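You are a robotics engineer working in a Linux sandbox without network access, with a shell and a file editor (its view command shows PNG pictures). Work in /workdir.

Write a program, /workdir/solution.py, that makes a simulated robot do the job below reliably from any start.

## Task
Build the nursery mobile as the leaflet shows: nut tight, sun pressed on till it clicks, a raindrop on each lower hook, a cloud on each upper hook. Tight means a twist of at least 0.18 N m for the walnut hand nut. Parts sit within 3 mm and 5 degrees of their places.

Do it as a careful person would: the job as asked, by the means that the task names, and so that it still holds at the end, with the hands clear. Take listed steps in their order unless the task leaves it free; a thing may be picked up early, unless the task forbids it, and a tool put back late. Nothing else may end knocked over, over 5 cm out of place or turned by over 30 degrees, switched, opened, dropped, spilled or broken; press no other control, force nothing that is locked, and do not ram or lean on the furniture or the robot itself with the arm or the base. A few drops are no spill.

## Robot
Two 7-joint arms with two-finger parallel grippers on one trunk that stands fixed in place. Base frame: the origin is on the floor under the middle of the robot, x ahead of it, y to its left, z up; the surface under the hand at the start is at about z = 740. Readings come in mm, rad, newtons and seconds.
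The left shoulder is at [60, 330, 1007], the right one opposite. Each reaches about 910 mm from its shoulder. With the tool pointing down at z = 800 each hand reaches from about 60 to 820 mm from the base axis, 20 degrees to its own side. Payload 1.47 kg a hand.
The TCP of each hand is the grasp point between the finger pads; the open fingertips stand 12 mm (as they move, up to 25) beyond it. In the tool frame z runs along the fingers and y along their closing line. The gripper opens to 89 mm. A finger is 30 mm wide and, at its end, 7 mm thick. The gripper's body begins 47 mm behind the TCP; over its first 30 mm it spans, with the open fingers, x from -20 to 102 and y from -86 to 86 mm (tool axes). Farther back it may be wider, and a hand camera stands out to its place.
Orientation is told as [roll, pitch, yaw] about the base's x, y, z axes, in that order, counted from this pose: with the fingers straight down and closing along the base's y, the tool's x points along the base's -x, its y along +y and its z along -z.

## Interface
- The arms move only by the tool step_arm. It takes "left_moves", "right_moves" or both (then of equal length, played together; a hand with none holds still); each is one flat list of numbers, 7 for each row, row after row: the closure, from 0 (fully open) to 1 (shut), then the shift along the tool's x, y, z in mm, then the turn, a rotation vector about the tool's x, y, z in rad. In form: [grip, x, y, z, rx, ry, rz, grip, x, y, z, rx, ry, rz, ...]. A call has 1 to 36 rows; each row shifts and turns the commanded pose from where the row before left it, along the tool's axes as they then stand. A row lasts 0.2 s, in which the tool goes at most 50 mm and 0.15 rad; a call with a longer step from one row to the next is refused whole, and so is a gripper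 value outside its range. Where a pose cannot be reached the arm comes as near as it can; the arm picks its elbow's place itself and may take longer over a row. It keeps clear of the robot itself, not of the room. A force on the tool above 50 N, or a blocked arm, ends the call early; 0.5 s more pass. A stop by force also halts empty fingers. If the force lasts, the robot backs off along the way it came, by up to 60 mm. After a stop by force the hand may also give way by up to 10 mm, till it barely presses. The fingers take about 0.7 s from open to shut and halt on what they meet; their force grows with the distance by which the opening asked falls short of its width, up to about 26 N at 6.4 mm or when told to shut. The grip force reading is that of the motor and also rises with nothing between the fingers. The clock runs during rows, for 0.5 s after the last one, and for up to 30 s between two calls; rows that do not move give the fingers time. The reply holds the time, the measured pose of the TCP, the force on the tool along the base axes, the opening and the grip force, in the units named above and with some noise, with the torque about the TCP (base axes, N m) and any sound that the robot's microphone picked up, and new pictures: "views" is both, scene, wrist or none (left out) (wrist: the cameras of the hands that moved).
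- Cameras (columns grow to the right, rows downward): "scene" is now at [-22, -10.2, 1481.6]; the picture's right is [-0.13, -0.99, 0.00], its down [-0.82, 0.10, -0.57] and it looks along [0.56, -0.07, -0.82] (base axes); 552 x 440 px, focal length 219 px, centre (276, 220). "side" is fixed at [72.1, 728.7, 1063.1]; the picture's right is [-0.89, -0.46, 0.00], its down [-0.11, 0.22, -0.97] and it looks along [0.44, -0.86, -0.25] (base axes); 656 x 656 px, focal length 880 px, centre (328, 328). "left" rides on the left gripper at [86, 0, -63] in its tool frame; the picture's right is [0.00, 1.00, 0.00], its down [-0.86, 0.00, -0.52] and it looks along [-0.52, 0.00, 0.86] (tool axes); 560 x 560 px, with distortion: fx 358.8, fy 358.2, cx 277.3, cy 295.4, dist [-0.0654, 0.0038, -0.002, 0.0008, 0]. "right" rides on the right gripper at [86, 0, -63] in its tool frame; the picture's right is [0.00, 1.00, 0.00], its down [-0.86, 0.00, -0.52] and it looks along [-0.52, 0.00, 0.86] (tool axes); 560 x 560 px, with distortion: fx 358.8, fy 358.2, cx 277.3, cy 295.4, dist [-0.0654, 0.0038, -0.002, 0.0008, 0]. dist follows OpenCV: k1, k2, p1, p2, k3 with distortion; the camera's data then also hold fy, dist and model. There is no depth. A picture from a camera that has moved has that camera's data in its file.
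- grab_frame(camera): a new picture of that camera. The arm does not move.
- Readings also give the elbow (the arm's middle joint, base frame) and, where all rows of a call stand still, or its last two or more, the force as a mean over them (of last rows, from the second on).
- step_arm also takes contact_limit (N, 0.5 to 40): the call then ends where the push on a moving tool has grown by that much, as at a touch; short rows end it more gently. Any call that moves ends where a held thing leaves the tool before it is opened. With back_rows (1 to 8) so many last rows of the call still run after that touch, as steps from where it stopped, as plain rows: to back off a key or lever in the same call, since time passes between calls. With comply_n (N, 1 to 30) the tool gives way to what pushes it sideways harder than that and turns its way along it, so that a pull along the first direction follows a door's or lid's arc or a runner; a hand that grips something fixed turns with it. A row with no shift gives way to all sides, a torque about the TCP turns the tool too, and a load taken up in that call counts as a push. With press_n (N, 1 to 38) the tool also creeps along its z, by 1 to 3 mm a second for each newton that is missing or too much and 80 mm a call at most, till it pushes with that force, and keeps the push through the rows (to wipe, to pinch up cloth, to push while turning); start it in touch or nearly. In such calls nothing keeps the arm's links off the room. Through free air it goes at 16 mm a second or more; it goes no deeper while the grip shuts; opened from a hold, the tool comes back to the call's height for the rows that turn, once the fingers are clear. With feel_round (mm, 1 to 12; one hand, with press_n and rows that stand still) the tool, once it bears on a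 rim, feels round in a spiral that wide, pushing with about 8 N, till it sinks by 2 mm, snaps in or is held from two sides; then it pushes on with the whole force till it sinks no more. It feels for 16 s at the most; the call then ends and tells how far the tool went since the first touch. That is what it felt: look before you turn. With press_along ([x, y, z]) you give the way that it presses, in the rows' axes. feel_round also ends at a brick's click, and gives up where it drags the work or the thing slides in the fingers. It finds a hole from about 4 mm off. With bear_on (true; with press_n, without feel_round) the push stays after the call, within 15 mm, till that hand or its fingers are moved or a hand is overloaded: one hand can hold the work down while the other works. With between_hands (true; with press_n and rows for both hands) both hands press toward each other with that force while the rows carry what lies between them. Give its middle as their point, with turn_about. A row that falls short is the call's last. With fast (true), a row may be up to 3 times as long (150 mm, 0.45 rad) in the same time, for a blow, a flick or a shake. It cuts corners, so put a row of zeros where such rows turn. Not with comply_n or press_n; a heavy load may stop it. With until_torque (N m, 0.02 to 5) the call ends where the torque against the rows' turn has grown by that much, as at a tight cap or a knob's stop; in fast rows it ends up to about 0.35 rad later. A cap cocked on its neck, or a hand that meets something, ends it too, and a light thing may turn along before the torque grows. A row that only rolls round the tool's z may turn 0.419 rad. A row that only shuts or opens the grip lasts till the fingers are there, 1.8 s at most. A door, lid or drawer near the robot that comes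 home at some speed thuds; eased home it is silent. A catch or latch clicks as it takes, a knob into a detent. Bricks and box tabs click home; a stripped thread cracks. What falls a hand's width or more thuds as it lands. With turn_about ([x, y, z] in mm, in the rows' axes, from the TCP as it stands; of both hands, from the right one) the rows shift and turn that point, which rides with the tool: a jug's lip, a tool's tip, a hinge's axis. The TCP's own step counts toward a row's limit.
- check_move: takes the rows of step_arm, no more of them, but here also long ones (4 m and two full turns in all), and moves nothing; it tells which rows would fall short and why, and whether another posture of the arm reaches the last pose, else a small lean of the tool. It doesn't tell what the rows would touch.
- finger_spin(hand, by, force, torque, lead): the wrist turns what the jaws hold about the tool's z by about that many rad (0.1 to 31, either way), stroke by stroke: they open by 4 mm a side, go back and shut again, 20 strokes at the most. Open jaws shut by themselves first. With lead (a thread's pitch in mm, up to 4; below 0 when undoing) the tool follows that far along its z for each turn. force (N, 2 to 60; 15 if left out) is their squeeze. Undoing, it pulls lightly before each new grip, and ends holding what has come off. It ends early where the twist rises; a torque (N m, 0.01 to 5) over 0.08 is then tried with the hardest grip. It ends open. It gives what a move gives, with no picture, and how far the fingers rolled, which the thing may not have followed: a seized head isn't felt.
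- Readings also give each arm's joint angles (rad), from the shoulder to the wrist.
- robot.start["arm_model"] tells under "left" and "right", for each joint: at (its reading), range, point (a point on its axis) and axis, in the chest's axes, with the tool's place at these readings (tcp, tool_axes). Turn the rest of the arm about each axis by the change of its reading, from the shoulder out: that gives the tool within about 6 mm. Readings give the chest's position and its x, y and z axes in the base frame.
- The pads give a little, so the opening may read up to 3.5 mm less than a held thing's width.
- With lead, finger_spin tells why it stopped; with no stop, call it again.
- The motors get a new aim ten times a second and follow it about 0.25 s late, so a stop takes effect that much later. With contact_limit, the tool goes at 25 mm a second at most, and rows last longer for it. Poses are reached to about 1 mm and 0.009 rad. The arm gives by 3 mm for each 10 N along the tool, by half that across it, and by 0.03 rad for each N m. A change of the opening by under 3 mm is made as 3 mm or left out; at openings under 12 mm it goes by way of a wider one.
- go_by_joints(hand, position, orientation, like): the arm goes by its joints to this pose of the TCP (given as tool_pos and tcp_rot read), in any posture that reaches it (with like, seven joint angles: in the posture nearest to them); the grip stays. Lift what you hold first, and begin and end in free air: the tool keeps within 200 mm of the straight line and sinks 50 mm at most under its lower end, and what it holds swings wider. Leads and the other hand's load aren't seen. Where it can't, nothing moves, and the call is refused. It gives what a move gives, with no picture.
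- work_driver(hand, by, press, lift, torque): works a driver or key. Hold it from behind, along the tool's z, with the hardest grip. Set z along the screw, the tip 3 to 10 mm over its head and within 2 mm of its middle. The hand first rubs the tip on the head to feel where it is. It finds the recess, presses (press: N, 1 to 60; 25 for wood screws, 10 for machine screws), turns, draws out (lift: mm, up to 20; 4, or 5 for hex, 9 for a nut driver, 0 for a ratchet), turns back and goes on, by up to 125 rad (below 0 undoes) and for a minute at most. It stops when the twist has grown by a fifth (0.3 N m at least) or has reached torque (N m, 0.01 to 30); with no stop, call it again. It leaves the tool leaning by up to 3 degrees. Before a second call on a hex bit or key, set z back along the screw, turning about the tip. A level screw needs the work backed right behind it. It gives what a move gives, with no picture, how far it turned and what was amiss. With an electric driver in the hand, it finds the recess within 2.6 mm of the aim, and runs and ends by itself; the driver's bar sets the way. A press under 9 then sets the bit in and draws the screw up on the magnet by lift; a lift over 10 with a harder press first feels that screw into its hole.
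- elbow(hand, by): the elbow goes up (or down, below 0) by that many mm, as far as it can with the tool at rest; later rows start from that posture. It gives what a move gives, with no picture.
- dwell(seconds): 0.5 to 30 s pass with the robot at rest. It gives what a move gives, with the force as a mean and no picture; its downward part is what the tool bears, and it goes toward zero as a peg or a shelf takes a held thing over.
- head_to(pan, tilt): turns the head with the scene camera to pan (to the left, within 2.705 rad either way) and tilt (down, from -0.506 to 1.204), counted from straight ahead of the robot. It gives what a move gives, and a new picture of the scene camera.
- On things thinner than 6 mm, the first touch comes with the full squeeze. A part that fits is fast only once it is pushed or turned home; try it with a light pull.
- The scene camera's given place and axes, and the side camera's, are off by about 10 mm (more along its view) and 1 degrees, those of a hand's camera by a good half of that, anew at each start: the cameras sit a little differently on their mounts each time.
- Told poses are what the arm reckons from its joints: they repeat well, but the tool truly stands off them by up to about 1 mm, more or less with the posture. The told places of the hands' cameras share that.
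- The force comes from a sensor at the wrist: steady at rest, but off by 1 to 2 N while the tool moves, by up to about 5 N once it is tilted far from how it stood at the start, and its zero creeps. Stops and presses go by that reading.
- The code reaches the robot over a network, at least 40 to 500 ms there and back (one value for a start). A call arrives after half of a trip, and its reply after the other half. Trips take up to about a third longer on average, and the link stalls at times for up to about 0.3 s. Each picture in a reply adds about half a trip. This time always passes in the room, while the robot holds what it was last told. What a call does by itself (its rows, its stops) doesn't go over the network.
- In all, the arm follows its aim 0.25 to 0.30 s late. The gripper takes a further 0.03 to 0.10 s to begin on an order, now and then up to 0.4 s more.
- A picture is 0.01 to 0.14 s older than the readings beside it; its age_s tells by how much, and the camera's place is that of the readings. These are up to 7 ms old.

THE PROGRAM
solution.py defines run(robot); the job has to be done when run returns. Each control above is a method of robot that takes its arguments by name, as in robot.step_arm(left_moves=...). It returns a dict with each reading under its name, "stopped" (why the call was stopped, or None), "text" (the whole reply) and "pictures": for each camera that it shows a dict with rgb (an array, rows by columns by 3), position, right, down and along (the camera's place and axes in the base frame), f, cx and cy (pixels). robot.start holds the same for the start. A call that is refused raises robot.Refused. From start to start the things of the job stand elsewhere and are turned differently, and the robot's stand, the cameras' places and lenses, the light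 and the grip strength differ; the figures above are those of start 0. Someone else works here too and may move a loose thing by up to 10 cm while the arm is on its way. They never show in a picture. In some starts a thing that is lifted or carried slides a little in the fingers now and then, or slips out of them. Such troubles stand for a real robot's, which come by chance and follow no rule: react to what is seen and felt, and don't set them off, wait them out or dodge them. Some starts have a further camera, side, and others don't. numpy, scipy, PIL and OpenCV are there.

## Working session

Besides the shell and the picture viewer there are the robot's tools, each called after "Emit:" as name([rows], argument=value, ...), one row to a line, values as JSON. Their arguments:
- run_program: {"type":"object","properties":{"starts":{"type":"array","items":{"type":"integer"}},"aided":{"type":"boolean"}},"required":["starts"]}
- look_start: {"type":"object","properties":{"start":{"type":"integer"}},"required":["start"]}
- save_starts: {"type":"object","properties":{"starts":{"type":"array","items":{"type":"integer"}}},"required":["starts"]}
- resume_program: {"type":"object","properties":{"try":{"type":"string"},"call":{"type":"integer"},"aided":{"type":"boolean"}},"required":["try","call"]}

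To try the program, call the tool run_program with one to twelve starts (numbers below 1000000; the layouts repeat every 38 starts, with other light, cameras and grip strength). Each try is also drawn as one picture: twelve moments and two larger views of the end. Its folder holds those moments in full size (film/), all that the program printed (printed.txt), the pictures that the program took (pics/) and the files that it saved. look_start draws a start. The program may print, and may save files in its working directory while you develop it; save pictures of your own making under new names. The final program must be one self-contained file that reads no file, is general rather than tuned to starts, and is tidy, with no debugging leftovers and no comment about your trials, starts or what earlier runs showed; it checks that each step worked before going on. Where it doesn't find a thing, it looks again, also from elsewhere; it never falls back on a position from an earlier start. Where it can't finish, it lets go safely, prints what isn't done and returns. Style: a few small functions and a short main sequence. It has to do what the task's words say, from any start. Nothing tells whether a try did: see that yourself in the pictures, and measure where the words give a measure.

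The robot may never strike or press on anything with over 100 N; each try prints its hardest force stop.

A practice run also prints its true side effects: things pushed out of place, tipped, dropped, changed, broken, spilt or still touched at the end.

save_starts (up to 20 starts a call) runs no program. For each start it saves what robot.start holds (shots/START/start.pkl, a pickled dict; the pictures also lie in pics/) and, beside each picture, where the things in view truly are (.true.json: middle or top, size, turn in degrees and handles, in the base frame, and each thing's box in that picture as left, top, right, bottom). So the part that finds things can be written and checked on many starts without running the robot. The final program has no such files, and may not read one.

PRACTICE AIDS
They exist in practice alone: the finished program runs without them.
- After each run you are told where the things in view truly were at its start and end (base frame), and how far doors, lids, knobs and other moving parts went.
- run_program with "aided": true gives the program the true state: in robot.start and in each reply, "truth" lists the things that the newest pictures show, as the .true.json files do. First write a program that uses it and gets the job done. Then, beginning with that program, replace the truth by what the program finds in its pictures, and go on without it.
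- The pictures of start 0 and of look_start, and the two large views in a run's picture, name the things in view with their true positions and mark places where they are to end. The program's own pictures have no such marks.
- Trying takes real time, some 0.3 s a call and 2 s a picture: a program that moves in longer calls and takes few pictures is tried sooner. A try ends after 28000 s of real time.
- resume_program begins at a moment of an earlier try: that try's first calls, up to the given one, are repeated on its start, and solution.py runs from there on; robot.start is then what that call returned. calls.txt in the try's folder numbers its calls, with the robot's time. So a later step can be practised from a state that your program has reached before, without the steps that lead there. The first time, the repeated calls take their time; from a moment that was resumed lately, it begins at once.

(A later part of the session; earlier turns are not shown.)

```bash
cd /workdir; wc -l src/*.py; cat src/10_geometry.py src/20_camera.py src/30_shapes.py
```

```text
  150 src/10_geometry.py
  168 src/20_camera.py
  190 src/30_shapes.py
  125 src/35_find.py
  119 src/40_arm.py
  229 src/50_plan.py
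  218 src/60_look.py
  227 src/70_handle.py
  211 src/80_steps.py
 1637 total
"""Builds the nursery mobile with both arms, guided by the hand cameras and the wrist force.

Lengths are in mm and angles in rad. A pose is a 4 x 4 matrix in the robot's base frame.
A part's own frame has its origin in the middle of its foot and z upward.
"""
import warnings
from contextlib import suppress
from dataclasses import dataclass, field, replace

import cv2
import numpy as np
from scipy.ndimage import gaussian_filter1d
from scipy.sparse.csgraph import dijkstra
from scipy.spatial.distance import cdist
from scipy.spatial.transform import Rotation

warnings.filterwarnings('ignore', 'Gimbal lock')

BOARD, TABLE = 747., 740.
WALL = -625.
DOWN = np.diag([-1., 1., -1., 1.])
UP = np.array([0., 0., 1.])


class Trouble(Exception):
    """A step did not work out as planned."""


# ---------------------------------------------------------------- poses

def pose(x=0., y=0., z=0., yaw=0., pitch=0., roll=0.):
    out = np.eye(4)
    out[:3, :3] = Rotation.from_euler('xyz', [roll, pitch, yaw]).as_matrix()
    out[:3, 3] = x, y, z
    return out


def nudged(start, steps):
    """The poses got by shifting start and turning it about its origin, in base axes."""
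    steps = np.atleast_2d(steps)
    out = np.tile(start, (len(steps), 1, 1))
    out[:, :3, 3] += steps[:, :3]
    out[:, :3, :3] = Rotation.from_rotvec(steps[:, 3:]).as_matrix() @ start[:3, :3]
    return out


def difference(a, b):
    """The step by which nudged() leads from pose b to pose a."""
    turn = a[..., :3, :3] @ np.swapaxes(b[..., :3, :3], -1, -2)
    return np.concatenate([a[..., :3, 3] - b[..., :3, 3], Rotation.from_matrix(turn).as_rotvec()], -1)


def carried(poses, points):
    return points @ np.swapaxes(poses[..., :3, :3], -1, -2) + poses[..., None, :3, 3]


def inverse(matrix):
    return np.linalg.inv(matrix)


def size(vectors):
    return np.linalg.norm(vectors, axis=-1)


def unit(vectors):
    return vectors / np.maximum(size(vectors), 1e-9)[..., None]


def angles(count):
    return np.arange(count) * 2 * np.pi / count


def heading(matrix):
    return np.arctan2(matrix[1, 0], matrix[0, 0])


def tilt(matrix):
    return np.arccos(np.clip(matrix[2, 2], -1, 1))


def gap_between(a, b):
    return size(a[:3, 3] - b[:3, 3])


def fingertip(gap):
    return np.sqrt(55 ** 2 - (gap / 2 - 9) ** 2) - 30


def hand_boxes(gap):
    """Low and high corners of boxes round the gripper, in the tool frame. The first four are the fingers."""
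    tip, half, wide = fingertip(gap), gap / 2, min(90, 54 + gap / 2)
    return np.array([[-15.5, half, tip - 11, 15.5, half + 7, tip], [-15.5, -half - 7, tip - 11, 15.5, -half, tip],
                     [-15.5, half, tip - 62, 15.5, half + 14, tip - 11],
                     [-15.5, -half - 14, tip - 62, 15.5, -half, tip - 11],
                     [-22, -wide, -104, 22, wide, -42], [-28, -55, -150, 28, 55, -47], [-61, -21, -125, -25, 21, -81],
                     [73, -16, -107, 113, 16, -58], [25, -12, -140, 80, 12, -85]]).reshape(-1, 2, 3)


def corners(boxes):
    return np.stack([boxes[:, [i, j, k], [0, 1, 2]] for i in (0, 1) for j in (0, 1) for k in (0, 1)], 1)


class Chain:
    """Kinematics of one arm, for many postures at once. The third joint stays at zero: elbow up."""

    def __init__(self, model, chest):
        self.zero, self.range = np.array(model['at']), np.array(model['range'])
        self.point, self.axis = np.array(model['point']) + chest, unit(np.array(model['axis']))
        self.tool = pose(*(np.array(model['tcp']) + chest))
        self.tool[:3, :3] = Rotation.from_matrix(np.transpose(model['tool_axes'])).as_matrix()

    def forward(self, joints):
        """Tool poses, and a point on each joint's axis with that axis."""
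        joints = np.atleast_2d(joints)
        link, points, axes = np.tile(np.eye(4), (len(joints), 1, 1)), [], []
        for point, axis, angle in zip(self.point, self.axis, (joints - self.zero).T):
            points.append(carried(link, point[None])[:, 0])
            axes.append(link[:, :3, :3] @ axis)
            link = link @ nudged(pose(*point), np.outer(angle, np.r_[0, 0, 0, axis])) @ pose(*-point)
        return link @ self.tool, np.stack(points, 1), np.stack(axes, 1)

    def solve(self, tools):
        """Postures for these tool poses; NaN where there is none well within the joints' ranges."""
        tools = np.reshape(tools, (-1, 4, 4))
        joints = np.tile([0., 0., 0., 1.6, 0., 1.2, 0.], (len(tools), 1))
        reach = tools[:, :3, 3] - 150 * tools[:, :3, 2] - self.point[0]
        joints[:, 0] = np.arctan2(reach[:, 1], reach[:, 0]) * self.axis[0, 2]
        now, _, axes = self.forward(joints)
        flat = np.cross(np.cross(axes[:, 6], tools[:, :3, 0]), axes[:, 6])
        joints[:, 6] = np.arctan2((np.cross(now[:, :3, 0], flat) * axes[:, 6]).sum(1), (now[:, :3, 0] * flat).sum(1))
        weight = np.array([1, 1, 1, 300, 300, 300])
        for _ in range(25):
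            now, points, axes = self.forward(joints)
            error = difference(tools, now) * weight
            jacobian = np.concatenate([np.cross(axes, now[:, None, :3, 3] - points), axes], 2) * weight
            jacobian[:, 2] = 0
            step = np.linalg.solve(jacobian @ np.swapaxes(jacobian, 1, 2) + 50 * np.eye(7),
                                   jacobian @ error[..., None])[..., 0]
            joints += step / np.maximum(1, abs(step).max(1) / .4)[:, None]
        joints[:, 6] = (joints[:, 6] + np.pi) % (2 * np.pi) - np.pi
        within = (joints > self.range[:, 0] + .15) & (joints < self.range[:, 1] - .15)
        good = (size(error) < 1) & within.all(1) & (joints[:, 3] > .5) & (abs(joints[:, 4]) < 1.7)
        return np.where(good[:, None], joints, np.nan)

    def around(self, joints):
        """This posture and others near it, with the tool more or less raised."""
        random = np.random.default_rng(0)
        steps = random.normal([0, 0, 110, 0, 0, 0], [60, 60, 40, .15, .15, .3], (150, 6)) * random.uniform(.1, 2, (150, 1))
        postures = self.solve(nudged(self.forward(joints)[0][0], steps))
        return np.vstack([postures[abs(postures - joints).max(1) < 1.5], joints])


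# ---------------------------------------------------------------- fitting shapes to pictures

NOMINAL_MOUNT = pose(86, 0, -63, np.pi / 2, 0, np.radians(-31.13))


class Shape:
    """Probes on a thing's outline: rows of point, tangent, radius, colour weights and the number of a hull.

    A probe's edge lies its radius off the point, across the tangent as the camera sees it. The colour weights
    make the inside brighter than the outside. The probes of a hull count only on its convex silhouette.
    """

    def __init__(self, *probes):
        self.probes = np.vstack(probes)
        self.point, self.tangent, self.radius, self.colour, hull = np.hsplit(self.probes, [3, 6, 7, 13])
        self.groups = 1. * (self.colour[:, None] == np.unique(self.colour, axis=0)).all(2)
        balls = np.hstack([self.point, self.radius]).round(2)
        self.balls = np.unique(balls, axis=0)
        self.hulls = [(members, np.unique(balls[members], axis=0).astype(np.float32))
                      for members in hull.T == np.unique(hull[hull > 0])[:, None]]


def weighed(change, colours):
    """How much of a change of colour is of the wanted sort. Two sets of weights are tried."""
    return np.maximum((change * colours[..., :3]).sum(-1), (change * colours[..., 3:]).sum(-1))


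class View:
    """A picture of a hand camera, with the place that it was taken from."""

    def __init__(self, picture, tool, mount, gap):
        self.picture, self.tool, self.mount, self.gap, self.camera = picture, tool, mount, gap, tool @ mount
        self.eye = self.camera[:3, 3]
        self.image = cv2.GaussianBlur(picture['rgb'].astype(np.float32), (0, 0), .7) + 8
        self.free = np.zeros(self.image.shape[:2], np.uint8)
        self.free[5:-50, 5:-5] = 1
        for box in corners(hand_boxes(gap)[:4]):
            cv2.fillConvexPoly(self.free, cv2.convexHull(self.pixels(carried(tool, box)).astype(np.int32)), 0)

    def in_hand(self):
        """The same picture, for poses that are told in the tool's frame."""
        return View(self.picture, np.eye(4), self.mount, self.gap)

    def pixels(self, points):
        local = (points - self.eye) @ self.camera[:3, :3]
        depth = np.maximum(local[..., 2], .6 * size(local[..., :2]) + 1)
        x, y, lens = local[..., 0] / depth, local[..., 1] / depth, self.picture
        k1, k2, p1, p2, k3 = lens['dist']
        r = x * x + y * y
        gain = 1 + r * (k1 + r * (k2 + r * k3))
        return np.stack([lens['cx'] + lens['f'] * (x * gain + 2 * p1 * x * y + p2 * (r + 2 * x * x)),
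                         lens['cy'] + lens['fy'] * (y * gain + p1 * (r + 2 * y * y) + 2 * p2 * x * y)], -1)

    def sample(self, pixels, layer=None):
        layer = self.image if layer is None else layer
        return cv2.remap(layer, pixels.astype(np.float32), None, cv2.INTER_LINEAR,
                         borderMode=cv2.BORDER_REPLICATE)

    def shows(self, point):
        return self.sample(self.pixels(point)[None, None], self.free)[0, 0] > 0

    def outline(self, shape, poses):
        """For each pose and probe: its pixel, the pixels per mm outward, and whether it can be seen."""
        points = carried(poses, shape.point)
        normals = unit(np.cross(points - self.eye, shape.tangent @ np.swapaxes(poses[:, :3, :3], 1, 2)))
        edge = points + shape.radius * normals
        spots = self.pixels(edge)
        seen = self.sample(spots, self.free) > 0
        for members, balls in shape.hulls:
            own = (normals[:, members] @ poses[:, :3, :3]).astype(np.float32)
            reach = (own * shape.point[members]).sum(2) + 1.25 * shape.radius[members, 0]
            seen[:, members] &= reach > (own @ balls[:, :3].T + balls[:, 3]).max(2) - .3
        return spots, self.pixels(edge + normals) - spots, seen

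    def contrast(self, shape, poses, width):
        """For each pose and probe: how clearly there is an edge of the right colour, and whether it can be seen."""
        spots, outward, seen = self.outline(shape, poses)
        width = np.maximum(width, 1.8 / size(outward))
        depth = np.minimum(np.where(shape.radius.T > 0, shape.radius.T, np.inf), width)
        inside = self.sample(spots - outward * depth[..., None])
        outside = self.sample(spots + outward * width[..., None])
        return np.tanh(4 * weighed((inside - outside) / (inside + outside), shape.colour)) * seen, seen

    def edges(self, spots, normals, colours, reach):
        """How far along its normal each probe's nearest clear edge lies, in pixels, and how clear it is."""
        along = np.arange(-reach - 3, reach + 3.01, .25)
        line = spots[:, None] + along[:, None] * normals[:, None]
        sideways = normals[:, None, ::-1] * [1.5, -1.5]
        strip = self.sample(line) + self.sample(line + sideways) + self.sample(line - sideways)
        slope = weighed(-4 * gaussian_filter1d(strip / strip.mean(1, keepdims=True), 2.5, 1, 1), colours[:, None])
        best, row = np.argmax((slope * np.exp(-.5 * (along / reach) ** 2))[:, 12:-12], 1) + 12, np.arange(len(spots))
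        for _ in range(4):
            best += np.argmax([slope[row, best + step] for step in (-1, 0, 1)], 0) - 1
        before, peak, after = (slope[row, best + step] for step in (-1, 0, 1))
        return along[best] + np.clip((before - after) / np.minimum(before - 2 * peak + after, -1e-6), -2, 2) / 8, peak

    def traced(self, shape, where):
        """The visible probes of a shape at this pose, each put on the edge next to it."""
        spots, outward, seen = (values[0] for values in self.outline(shape, where[None]))
        offset, clear = self.edges(spots, unit(outward), shape.colour, 4)
        normals = unit(np.cross(shape.point - carried(inverse(where), self.eye[None]), shape.tangent))
        points = shape.point + normals * (offset * (clear > .04) / size(outward))[:, None]
        return Shape(np.column_stack([points, shape.probes[:, 3:-1], 0 * offset])[seen])


def match(sights, poses, width=1.):
    """How well a shape lies on edges in the views, from 0 to 1, for each pose. Each of its colours has to fit."""
    sums = counts = 0
    for view, shape in sights:
        values, seen = view.contrast(shape, np.reshape(poses, (-1, 4, 4)), width)
        sums, counts = sums + values @ shape.groups, counts + seen @ shape.groups
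    return ((counts * np.sqrt(np.maximum(sums / (counts + 1), 0))).sum(1) / (counts.sum(1) + 1.5)) ** 2


def stirred(start, frame, steps):
    """The poses got by moving start along and about the axes of a frame."""
    return frame @ nudged(np.eye(4), steps) @ inverse(frame) @ start


def refine(sights, start, frame, freedom, reaches=(5, 3, 2, 1.5)):
    """The pose near start that puts the probes on the edges. Freedom: how far it may move in the frame's axes."""
    small = np.array([.1, .1, .1, .001, .001, .001])
    total, hold = np.zeros(6), 1 / np.array(freedom) ** 2
    for reach in reaches:
        poses, rows = stirred(start, frame, total + np.vstack([np.zeros(6), np.diag(small)])), []
        for view, shape in sights:
            spots, outward, seen = view.outline(shape, poses)
            normals = unit(outward[0])
            offset, clear = view.edges(spots[0], normals, shape.colour, reach)
            slopes = ((spots[1:] - spots[0]) * normals).sum(2).T / small
            rows.append(np.column_stack([slopes, offset, np.clip(clear * 12 - .3, 0, 1) * seen[0]]))
        slopes, offset, trust = np.hsplit(np.vstack(rows), [6, 7])
        step = np.zeros(6)
        for _ in range(5):
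            weighted = slopes * trust / (1 + ((offset - slopes @ step[:, None]) / (reach / 2)) ** 2) / reach
            step = np.linalg.solve(weighted.T @ slopes + np.diag(hold), weighted.T @ offset[:, 0] - hold * total)
        total += step
    return stirred(start, frame, total)[0]


def explore(sights, guesses, pivot, spread, widths=(3., 2., 1.3)):
    """The best pose bred from the guesses, by shifting them and turning them about a point of the shape."""
    random, poses = np.random.default_rng(0), np.reshape(guesses, (-1, 4, 4))
    for turn, width in enumerate(widths):
        parents = poses[np.arange(max(len(poses), 400)) % len(poses)]
        frames = np.tile(np.eye(4), (len(parents), 1, 1))
        frames[:, :3, 3] = carried(parents, np.array([pivot]))[:, 0]
        steps = random.normal(size=(len(parents), 6)) * spread * .5 ** turn
        steps[:len(poses)] = 0
        poses = stirred(parents, frames, steps)
        poses = poses[np.argsort(-match(sights, poses, width))[:16]]
    return poses[0]


def fit(sights, guesses, height, spread, freedom):
    """The best pose of a shape and how well it matches; it turns about the point at this height of its axis.

    A single guess is only refined, unless another pose matches better, the more so the farther off it is.
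    """
    starts = [explore(sights, guesses, height * UP, spread)] + [guesses] * (np.ndim(guesses) == 2)
    poses = [refine(sights, start, pose(*carried(start, height * UP[None])[0]), np.maximum(freedom, 1e-4))
             for start in starts]
    qualities = match(sights, poses)
    jump = gap_between(poses[0] @ pose(z=height), poses[-1] @ pose(z=height))
    best = np.argmax(qualities + (.05 + .02 * jump) * np.arange(len(poses)))
    return poses[best], qualities[best]


# ---------------------------------------------------------------- what the things look like

BRASS, YELLOW, BLUE, WHITE = (.3, 1.4, -1.7) * 2, (1.5, .2, -1.8) * 2, (-2, 1, .7) * 2, (-2.6, 0, 2.9, .5, .5, .5)
TEAL, RED, DARK, LIGHT = (-1.7, .8, .6) * 2, (1.6, -2.2, .2) * 2, (0, -1.2, -.4) * 2, (1.5, 1.5, 1.5) * 2
STEEL, BEECH = (-1.5, 0, 1.7, -.6, -.6, -.2), (2.5, -1.5, -1.8, 1.6, .6, .3)
WALNUT, HOLLOW = (0, -1.2, -.4, .6, .3, .1), (-1.6, 2.2, -.2, -.5, -.7, -.5)
PINK, GREY = (8, -10, 2) * 2, (-2.6, 0, 2.9) * 2


def probes(points, tangents, radius, colour, hull=0):
    points, tangents = np.broadcast_arrays(np.atleast_2d(points), tangents)
    return np.column_stack([points, unit(tangents), np.tile([radius, *colour, hull], (len(points), 1))])


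def edge(start, end, count, colour, radius=0., hull=0):
    share = (np.arange(count)[:, None] + .5) / count
    return probes(np.multiply(start, 1 - share) + np.multiply(end, share), np.subtract(end, start), radius, colour, hull)


def rod(start, end, radius, count, colour, hull=0):
    return np.vstack([edge(a, b, count, colour, radius, hull) for a, b in ((start, end), (end, start))])


def circle(radius, height, colour, count=20, hull=0):
    c, s = np.cos(angles(count)), np.sin(angles(count))
    return probes(np.column_stack([radius * c, radius * s, 0 * c + height]), np.column_stack([-s, c, 0 * c]),
                  0, colour, hull)


def square(width, height, colour, count=3, hull=0):
    points = np.array([[1, 1, 0], [-1, 1, 0], [-1, -1, 0], [1, -1, 0]]) * width / 2 + height * UP
    return np.vstack([edge(points[i - 1], points[i], count, colour, hull=hull) for i in range(4)])


def ball(centre, radius, colour, count=24, hull=1):
    height = np.linspace(-1, 1, count + 2)[1:-1]
    around, flat = np.arange(count) * 2.39996, np.sqrt(1 - height ** 2)
    return probes(centre, np.column_stack([flat * np.cos(around), flat * np.sin(around), height]), radius, colour, hull)


def moved(where, rows):
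    return np.column_stack([carried(where, rows[:, :3]), rows[:, 3:6] @ where[:3, :3].T, rows[:, 6:]])


def solid(rim, low, high):
    """The rims of an upright body between two heights, from a function that gives a rim at a height."""
    rims, middle = np.vstack([rim((high - low) / 2), rim((low - high) / 2)]), pose(z=(low + high) / 2)
    return np.vstack([moved(middle, rims), moved(middle @ pose(roll=np.pi), rims)])


def cylinder(radius, low, high, colour, count=20, hull=1):
    return solid(lambda height: circle(radius, height, colour, count, hull), low, high)


def block(width, low, high, colour, count=3, hull=1):
    sides = [rod((x, y, low), (x, y, high), 0, count, colour, hull)
             for x in (-width / 2, width / 2) for y in (-width / 2, width / 2)]
    return np.vstack([solid(lambda height: square(width, height, colour, count, hull), low, high), *sides])


def eye(height):
    ring = circle(9.3, 0, BRASS, 14)
    ring[:, 6] = 1.15
    return np.vstack([moved(pose(z=height, roll=side * np.pi / 2), ring) for side in (-1, 1)])


def hooks(hollow, yaw):
    """Four wires, each with a dip at this distance from the middle and a ball beyond it."""
    bends = [(19, 0, 11), (hollow - 18, 0, 11), (hollow, 0, 3), (hollow + 12, 0, 11)]
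    wire = np.vstack([rod(a, b, 1.7, count, BRASS) for a, b, count in zip(bends, bends[1:], (4, 2, 2))]
                     + [ball((hollow + 15, 0, 15.5), 2.7, BRASS, 6, 0)])
    return np.vstack([moved(pose(yaw=yaw + turn), wire) for turn in angles(4)])


def fingers(gap):
    """The edges of both fingers that the hand camera sees against the room."""
    lines = [((15.6, 2.8, -1.8), (15.6, 6.2, -1.8), 3), ((15.6, 6.9, -3.5), (15.6, 6.9, -14 if gap > 30 else -10), 5),
             ((-10, 0, -.7), (11, 0, -.7), 6), ((-14.8, 0, -33), (-14.8, 0, -7), 8)]
    if gap < 50:
        lines.append(((7.9, 13.8, -15), (7.9, 13.8, -29), 5))
    shift, mirror = np.array([0, gap / 2, np.sqrt(55.45 ** 2 - (gap / 2 - 8.96) ** 2) - 30.45]), np.array([1, -1, 1])
    return Shape(*(edge(b + shift, a + shift, count, DARK) for a, b, count in lines),
                 *(edge((a + shift) * mirror, (b + shift) * mirror, count, DARK) for a, b, count in lines))


def grip(height, wide, tight, width, lean=0., at=(0, 0), yaw=0.):
    """A grip that has the part's axis, at this height, at (x, z) of the tool. A lean below 0 lowers the camera."""
    return Grip(pose(z=height, yaw=yaw, pitch=lean) @ DOWN @ pose(-at[0], 0, -at[1]), wide, tight, width)


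def side_grips(height, wide, tight, width, yaw=0.):
    """Grips from above, straight or leaning, in which the fingertips reach down to this height."""
    return [grip(height + 15.5 * abs(lean), wide, tight, width, lean, (0, fingertip(width)), yaw) for lean in (0, .27, -.27)]


def eye_grips(height):
    """Grips that pinch the rim of an ornament's eye with a corner of the pads and leave its hole free."""
    return [grip(height, 20, 0, 2.4, lean, (20.3, 26)) for lean in (0, .3, -.3, .55, -.55)]


@dataclass(eq=False)
class Grip:
    """The tool's pose in the part's frame, the openings to come with and to hold with, and the part's width.

    The part is raised straight up by the lift. After a short lift it is drawn out along the fingers.
    """
    tool: np.ndarray
    wide: float
    tight: float
    width: float
    lift: float = 80.


@dataclass
class Bulge:
    """A place to take a part by however it rests, and the ways that the hand may be turned there."""
    centre: tuple
    tight: float
    width: float
    turns: tuple = (0.,)


@dataclass(eq=False)
class Kind:
    """A sort of thing. Its spot (colour, inner and outer radius, height) is what gives it away from afar.

    A thing that can topple has the tilts at which it comes to rest, and may show another spot when it has fallen.
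    The first of its bulges is the one to stand it up by; the post has more of those.
    """
    name: str
    shape: Shape
    spot: tuple
    grips: list = field(default_factory=list)
    symmetry: int = 0
    eye: float = 0.
    tilts: tuple = ()
    fallen: tuple = None
    body: tuple = ()
    spare_grips: list = field(default_factory=list)


@dataclass(eq=False)
class Part:
    kind: Kind
    pose: np.ndarray = None
    mounted: bool = False


STUD = np.vstack([rod((0, 0, 195), (0, 0, 205), 3.8, 6, STEEL), circle(3, 207, STEEL, 8)])
SHAFT = Shape(STUD, block(10, 115, 178, BEECH, 5))
BASE = Kind('base', Shape(square(16.3, 24, DARK, 6), circle(64, 22, LIGHT, 24)), (DARK, 3, 18, 26), symmetry=4)
POST = Kind('post', Shape(STUD, rod((0, 0, 180), (0, 0, 194), 3.8, 4, STEEL), block(10, 98, 177, BEECH, 4),
                          rod((0, 0, 25), (0, 0, 96), 12, 6, BEECH), cylinder(11.8, 20, 97, BEECH, 16, 2)),
            (BEECH, 6, 20, 100), side_grips(150, 36, 0, 10), 4,
            body=[Bulge((0, 0, 116), 0, 10), Bulge((0, 0, 76), 0, 24), Bulge((0, 0, 45), 0, 24)])
HOLDER = Kind('holder', Shape(block(49.8, 0, 20, DARK)), (DARK, 19, 42, 15), symmetry=4)
FULL_HOLDER = replace(HOLDER, shape=Shape(HOLDER.shape.probes, moved(pose(z=2), POST.shape.probes)))
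TEAL_RING = Kind('teal ring', Shape(cylinder(28.6, 0, 10, TEAL, 28)), (TEAL, 22, 37, 7), [grip(5, 70, 55.5, 58, -.68, (10.5, 20))],
                 tilts=(.3, .6, .9), spare_grips=side_grips(2, 70, 55, 58))
LARGE_CROSS = Kind('large cross', Shape(hooks(80, 0), square(10.5, 14, DARK, 4)), (DARK, 1, 11, 16),
                   side_grips(1.6, 46, 0, 33.5, np.pi / 4), 4, tilts=(.12, .25))
SLEEVE = Kind('sleeve', Shape(cylinder(10.8, 0, 44, WHITE), rod((0, 0, 4), (0, 0, 42), 11, 4, WHITE), circle(7.4, 44, DARK, 14)),
              (DARK, 3, 9.3, 46), side_grips(28, 38, 0, 22), tilts=(1.57,), fallen=(WHITE, 5, 30, 22), 
              body=[Bulge((0, 0, 7), 0, 22)])
SMALL_CROSS = Kind('small cross', Shape(hooks(58, np.pi / 4), square(10.6, 14, DARK), cylinder(16.6, 0, 14, DARK)),
                   (DARK, 11, 26, 9), side_grips(1.6, 46, 0, 33.5), 4, tilts=(.15, .3))
RED_RING = Kind('red ring', Shape(cylinder(13.6, .2, 9.7, RED, 32), circle(7.7, 10, HOLLOW, 14)), (RED, 10, 21, 7), side_grips(1.5, 44, 0, 28), tilts=(.3, .6))
NUT = Kind('nut', Shape(cylinder(14.6, .3, 14, WALNUT, 24), circle(4.1, 14, STEEL, 12)), (DARK, 9, 23, 9),
           side_grips(1.6, 46, 0, 29.5), tilts=(.3, .6))
SUN = Kind('sun', Shape(ball((0, 0, 15), 16.4, YELLOW, 40),
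                        *(moved(pose(yaw=turn), ball((18.4, 0, 15), 4.1, YELLOW)) for turn in angles(10))),
           (YELLOW, 12, 30, 15), side_grips(3.6, 58, 39.5, 43), 10, tilts=(.7, 1.5))
DROP = Kind('raindrop', Shape(ball((0, 0, 11), 12.6, BLUE, 36), ball((0, 0, 34), 2.8, BLUE, 12), eye(53),
                              rod((0, 0, 39), (0, 0, 43), 1, 1, BRASS)), (BLUE, 7, 24, 12), eye_grips(53), 2, 53,
            (1.7, 1.3), body=[Bulge((0, 0, 11), 19.5, 25, (0, .6, -.6))])
CLOUD = Kind('cloud', Shape(ball((-14.5, 0, 9), 9.7, WHITE, 24), ball((14.5, 0, 9), 9.7, WHITE, 24),
                            ball((0, 0, 17.5), 10.7, WHITE, 36), eye(44), rod((0, 0, 30), (0, 0, 34), 1, 1, BRASS)),
             (WHITE, 6, 32, 12), eye_grips(44), 2, 44, (1.7, 1.3), 
             body=[Bulge((0, 0, 9), 41, 48), Bulge((0, 0, 9), 38, 46, (.45, -.45)),
                   *(Bulge((x, 0, 12), 16, 24, (1.57,)) for x in (-18.5, 18.5))])

# The parts of the stack in the leaflet's order, with the heights over the post's foot where each is let go and ends.
STACK = {POST: (0, 0), TEAL_RING: (20, 20), LARGE_CROSS: (142, 98), SLEEVE: (112, 112), SMALL_CROSS: (156, 156),
         RED_RING: (170, 170), NUT: (187.2, 180), SUN: (199.4, 198)}
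# For parts that need their own: the force that ends a push, its stride, and how far short of its seat it may end.
TOUCH = {POST: (6., 2., 9), RED_RING: (3.5, 2.5, 5), SUN: (1.5, 1., 4)}
# For each sort of ornament: its cross, the distance of the hooks' dips from the post, and the first hook's bearing.
HOOKS = {DROP: (LARGE_CROSS, 80, 0), CLOUD: (SMALL_CROSS, 58, np.pi / 4)}
```

```bash
cd /workdir; cat src/35_find.py src/40_arm.py
```

```text
# ---------------------------------------------------------------- finding things in pictures

GRID, FOUND, SURE = 2., .4, .58


def grid(frame, xs, ys):
    x, y = np.meshgrid(np.arange(*xs, GRID), np.arange(*ys, GRID))
    return carried(frame, np.stack([x, y, 0 * x], -1))


def ground(frame, points):
    """Height of the board or the table under these points."""
    local = carried(inverse(frame), np.atleast_2d(points))
    return np.where((local[..., 0] > -207) & (abs(local[..., 1]) < 302), BOARD, TABLE)


def floor_under(frame, points):
    """The points of the table, the board or the mobile's base that lie under these."""
    height = np.where(size(points[..., :2] - frame[:2, 3]) < 62, BOARD + 24, ground(frame, points))
    return points * [1, 1, 0] + height.reshape(*points.shape[:-1], 1) * UP


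def work_place(frame):
    return grid(frame, (-250, 250), (-450, 350))


def lowest(kind, poses):
    return (carried(poses, kind.shape.balls[:, :3])[..., 2] - kind.shape.balls[:, 3]).min(-1)


def spot(part):
    return carried(part.pose, part.kind.spot[3] * UP[None])[0]


def stands(part):
    return tilt(part.pose) < .05 and part.pose[2, 3] < BOARD + 5


def lies(part):
    return bool(part.kind.body) and tilt(part.pose) > .7


def patches(views, area, colour, inner, outer, height):
    """Points of the area (a grid) over which something stands out to all sides as this spot would, best first."""
    points, responses = area + height * UP, []
    around = np.column_stack([np.cos(angles(12)), np.sin(angles(12))]) / GRID
    for view in views:
        pixels = view.pixels(points)
        shade = cv2.GaussianBlur(np.log(view.sample(pixels)), (0, 0), 1)
        inside, outside = ([np.roll(shade, np.rint(way * radius).astype(int), (0, 1)) for way in around]
                           for radius in (inner, outer))
        hidden = (view.sample(pixels, view.free) == 0) | (unit(view.eye - points)[..., 2] < .6)
        contrast = (np.subtract(inside, outside) @ np.float32(colour).reshape(2, 3).T).max(-1)
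        responses.append(np.ma.masked_array(np.sort(contrast, 0)[1:5].mean(0), hidden))
    response = cv2.GaussianBlur(np.ma.median(np.ma.stack(responses), 0).filled(0).astype(np.float32), (0, 0), 1.5)
    peaks = (response == cv2.dilate(response, np.ones((13, 13)))) & (response > .08)
    return area[peaks][np.argsort(-response[peaks])]


def best_sights(views, kind, point):
    showing = [view for view in views if view.shows(point)]
    showing.sort(key=lambda view: size(view.eye - point) / max(unit(view.eye - point)[2], .1))
    return [(view, kind.shape) for view in showing[:3]]


def scattered(poses, shifts):
    return np.concatenate([pose(x, y) @ np.reshape(poses, (-1, 4, 4)) for x in shifts for y in shifts])


def locate(views, kind, point, frame):
    """The pose of a thing of this kind that rests near a point of the floor, and how well it matches."""
    height, turn = kind.spot[3], .05 * bool(kind.symmetry)
    sights = best_sights(views, kind, point + height * UP)
    if not sights:
        return None, 0.
    yaws = angles(8 * kind.symmetry)[:8] if kind.symmetry else [0.]
    upright = scattered([pose(*point, yaw) for yaw in yaws], range(-15, 16, 5))
    results = [fit(sights, upright, height, [2, 2, 0, 0, 0, turn], [6, 6, .4, 0, 0, turn * 4])]
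    poor, on_edge = results[0][1] < SURE + .1, abs(abs(carried(inverse(frame), point[None])[0, 1]) - 310) < 35
    if kind.tilts and (poor or on_edge):
        results.append(fit(sights, upright, height, [2, 2, 3, .2, .2, turn], [6, 6, 4, .2, .2, turn * 4]))
    if kind.tilts and (poor or kind.body):
        middle = (kind.fallen or kind.spot)[3]
        rolls = angles(8)[:4] if kind is DROP else yaws[::2] if kind.symmetry == 4 else [np.pi / 2]
        rests = [pose(pitch=lean) @ pose(z=-middle, yaw=roll) for lean in kind.tilts for roll in rolls]
        toppled = scattered([pose(*point, yaw) @ rests for yaw in angles(32)], (-8, 0, 8))
        toppled[:, 2, 3] += point[2] - 1 - lowest(kind, toppled)
        results.append(fit(sights, toppled, middle, [2.5, 2.5, .5, .1, .1, .1], [6, 6, 1.5, .2, .2, .2]))
    return max(results, key=lambda result: result[1] + .04 * (result is results[0]))


def locate_by_stud(views, point):
    """The pose of the post if it lies with its stud at this point, and how well it matches."""
    guesses = [pose(*point, yaw, np.pi / 2 + slope) @ pose(z=-length)
               for yaw in angles(120) for slope in (-.15, 0, .15) for length in (187, 199)]
    sights = best_sights(views, POST, point)
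    return fit(sights, guesses, 190, [3, 3, 3, .02, .02, .02], [4, 4, 4, .08, .08, .1]) if sights else (None, 0.)


def search(views, kind, area):
    """The best pose for a thing that is there only once, and how well it matches."""
    found = [locate(views, kind, point, pose(*point)) for point in patches(views, area, *kind.spot)[:8]]
    return max(found, key=lambda result: result[1], default=(None, 0))


def refit(part, views):
    """The pose of a part that is believed to be near its place, and how well it matches."""
    turn, free = .04 * bool(part.kind.symmetry), not stands(part)
    sights = [(view, part.kind.shape) for view in views]
    spread = np.array([2.5, 2.5, 1.5 * free, .04 * free, .04 * free, turn * (1 + 2 * free)])
    freedom = spread * [1.6, 1.6, 2, 5, 5, 6] + [0, 0, .3, 0, 0, 0]
    rolls = {DROP: angles(8)[:4], POST: angles(16)[:4]}.get(part.kind, [0.]) if free else [0.]
    return max((fit(sights, part.pose @ pose(yaw=roll), part.kind.spot[3], spread, freedom) for roll in rolls),
               key=lambda result: result[1])


def find_again(part, views):
    where, quality = refit(part, views)
    record('pick', views=views, kind=part.kind.name, prior=part.pose, fit=where)  #DBG
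    note('  seen', part.kind.name, quality, where[:3, 3], difference(where, part.pose), true_error(part, where))  #DBG
    if quality < .33:
        raise Trouble(f'the {part.kind.name} is not where it was')
    part.pose = where


# ---------------------------------------------------------------- arms

class Arm:
    def __init__(self, robot, side):
        self.robot, self.side = robot, side
        self.chain = Chain(robot.start['arm_model'][side], np.array(robot.start['chest position']))
        self.rest = pose(290, self.chain.point[0, 1], 1230, np.pi) @ DOWN
        self.mount = NOMINAL_MOUNT
        self.opening, self.trail = 89., []
        self.load = self.grip = self.hold = self.outline = self.origin = None
        self.read(robot.start)

    def read(self, reply):
        roll, pitch, yaw = reply[self.side + '_tcp_rot']
        self.tool = pose(*reply[self.side + '_tool_pos'], yaw, pitch, roll) @ DOWN
        self.joints = np.array(reply[self.side + '_joint angles'])
        self.force = np.array(reply[self.side + '_wrist_force'])
        self.gap = reply[self.side + '_finger_gap']
        return reply

    def call(self, control, **arguments):
        try:
            return self.read(getattr(self.robot, control)(**arguments))
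        except self.robot.Refused as refusal:
            raise Trouble(f'{control} was refused: {refusal}') from refusal

    def play(self, steps, **options):
        """Plays shifts and turns along the tool's axes, at the present opening."""
        rows = np.column_stack([np.full(len(steps), 1 - self.opening / 89), steps])
        for first in range(0, len(rows), 36):
            reply = self.call('step_arm', **{self.side + '_moves': rows[first:first + 36].ravel().tolist()}, **options)
            if reply['stopped']:
                break
        return reply

    def wait(self, rows=1, **options):
        return self.play(np.zeros((rows, 6)), **options)

    def line(self, target, limit=None, stride=25.):
        """Moves the tool straight to a pose, or till it touches something, and tells whether it got there.

        The report of a lost load doesn't end the move: soft things give it when they flex. The hold is seen later.
        """
        for _ in range(4):
            whole = difference(target, self.tool)
            count = int(max(size(whole[:3]) / stride, size(whole[3:]) / .1)) + 1
            way = nudged(self.tool, np.outer(np.arange(count + 1) / count, whole))
            options = {'contact_limit': limit} if limit else {}
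            stopped = self.play(difference(inverse(way[:-1]) @ way[1:], np.eye(4)), **options)['stopped']
            if 'left the tool' not in (stopped or ''):
                break
        return not stopped

    def glide(self, *targets, limit=5., stride=25.):
        """Straight moves into a narrow place, which have to meet nothing. The way back is kept."""
        for target in targets:
            self.trail.append(self.tool)
            self.line(target, limit, stride)
            if gap_between(self.tool, target) > 3:
                raise Trouble(f'the {self.side} hand was held up')

    def withdraw(self):
        while self.trail:
            self.line(self.trail.pop(), 12.)

    def spread(self, opening):
        """Opens or shuts the fingers. If they stop short, they get more time: they may have begun late."""
        self.opening = opening
        self.wait(2)
        if abs(self.gap - opening) > 3:
            self.wait(2)

    def has(self, width):
        """Whether the fingers stand as they would on a thing of this width."""
        return .6 * width < self.gap < width + 3.5

    def release(self, back=75):
        """Opens the fingers and draws them back, by that much or as far as the arm reaches."""
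        self.spread(self.grip.wide)
        backs = self.tool @ [pose(z=-back * share) for share in (1, .75, .53, .33)]
        self.load, self.trail = None, [backs[np.argmin(np.isnan(self.chain.solve(backs)[:, 0]))]]
        self.withdraw()

    def swing(self, *postures):
        """Goes from posture to posture by the joints, in pieces short enough to keep to the straight way."""
        for goal in postures:
            count = int(np.ceil(abs(goal - self.joints).max() / 1.5 - .01))
            for posture in np.linspace(self.joints, goal, count + 1)[1:]:
                tool = self.chain.forward(posture)[0][0]
                angle = Rotation.from_matrix((tool @ DOWN)[:3, :3]).as_euler('xyz')
                for _ in range(2):
                    reply = self.call('go_by_joints', hand=self.side, position=tool[:3, 3].tolist(),
                                      orientation=angle.tolist(), like=posture.tolist())
                    if 'left the tool' not in (reply['stopped'] or ''):
                        break
                note('POSTURE', posture, self.joints) if abs(posture - self.joints).max() > .15 else None  #DBG
                if gap_between(self.tool, tool) > 8:
                    raise Trouble(f'the {self.side} arm fell short: {reply["stopped"]}')

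    def look(self):
        picture = self.wait(views='wrist')['pictures'][self.side]
        return View(picture, self.tool, self.mount, self.gap)

    def limbs(self, joints):
        """The tool poses, and balls round the forearm and wrist, for these postures."""
        tools, points, axes = self.chain.forward(joints)
        offsets = np.array([(0, 0), (0, 55), (60, 62), (70, 0), (120, 52), (150, 10), (210, 0), (275, 0)])
        forearm = points[:, 4, None] + np.sign(self.rest[1, 3]) * offsets @ axes[:, 4:6]
        centres = np.concatenate([points[:, 3, None], forearm, carried(tools, np.outer([-175, -215, -260], UP))], 1)
        return tools, centres, np.array([60., 54., 50., 50., 50., 50., 56., 56., 56., 48., 48., 52.])

    def balls(self):
        """Balls round the arm and hand as they stand."""
        _, centres, radii = self.limbs(self.joints)
        boxes = corners(hand_boxes(self.opening))
        hand = carried(self.tool, np.unique((boxes[:, None] + boxes[:, :, None]).reshape(-1, 3) / 2, axis=0))
        return np.vstack([np.column_stack([centres[0], radii]), np.column_stack([hand, np.full(len(hand), 2.)])])
```

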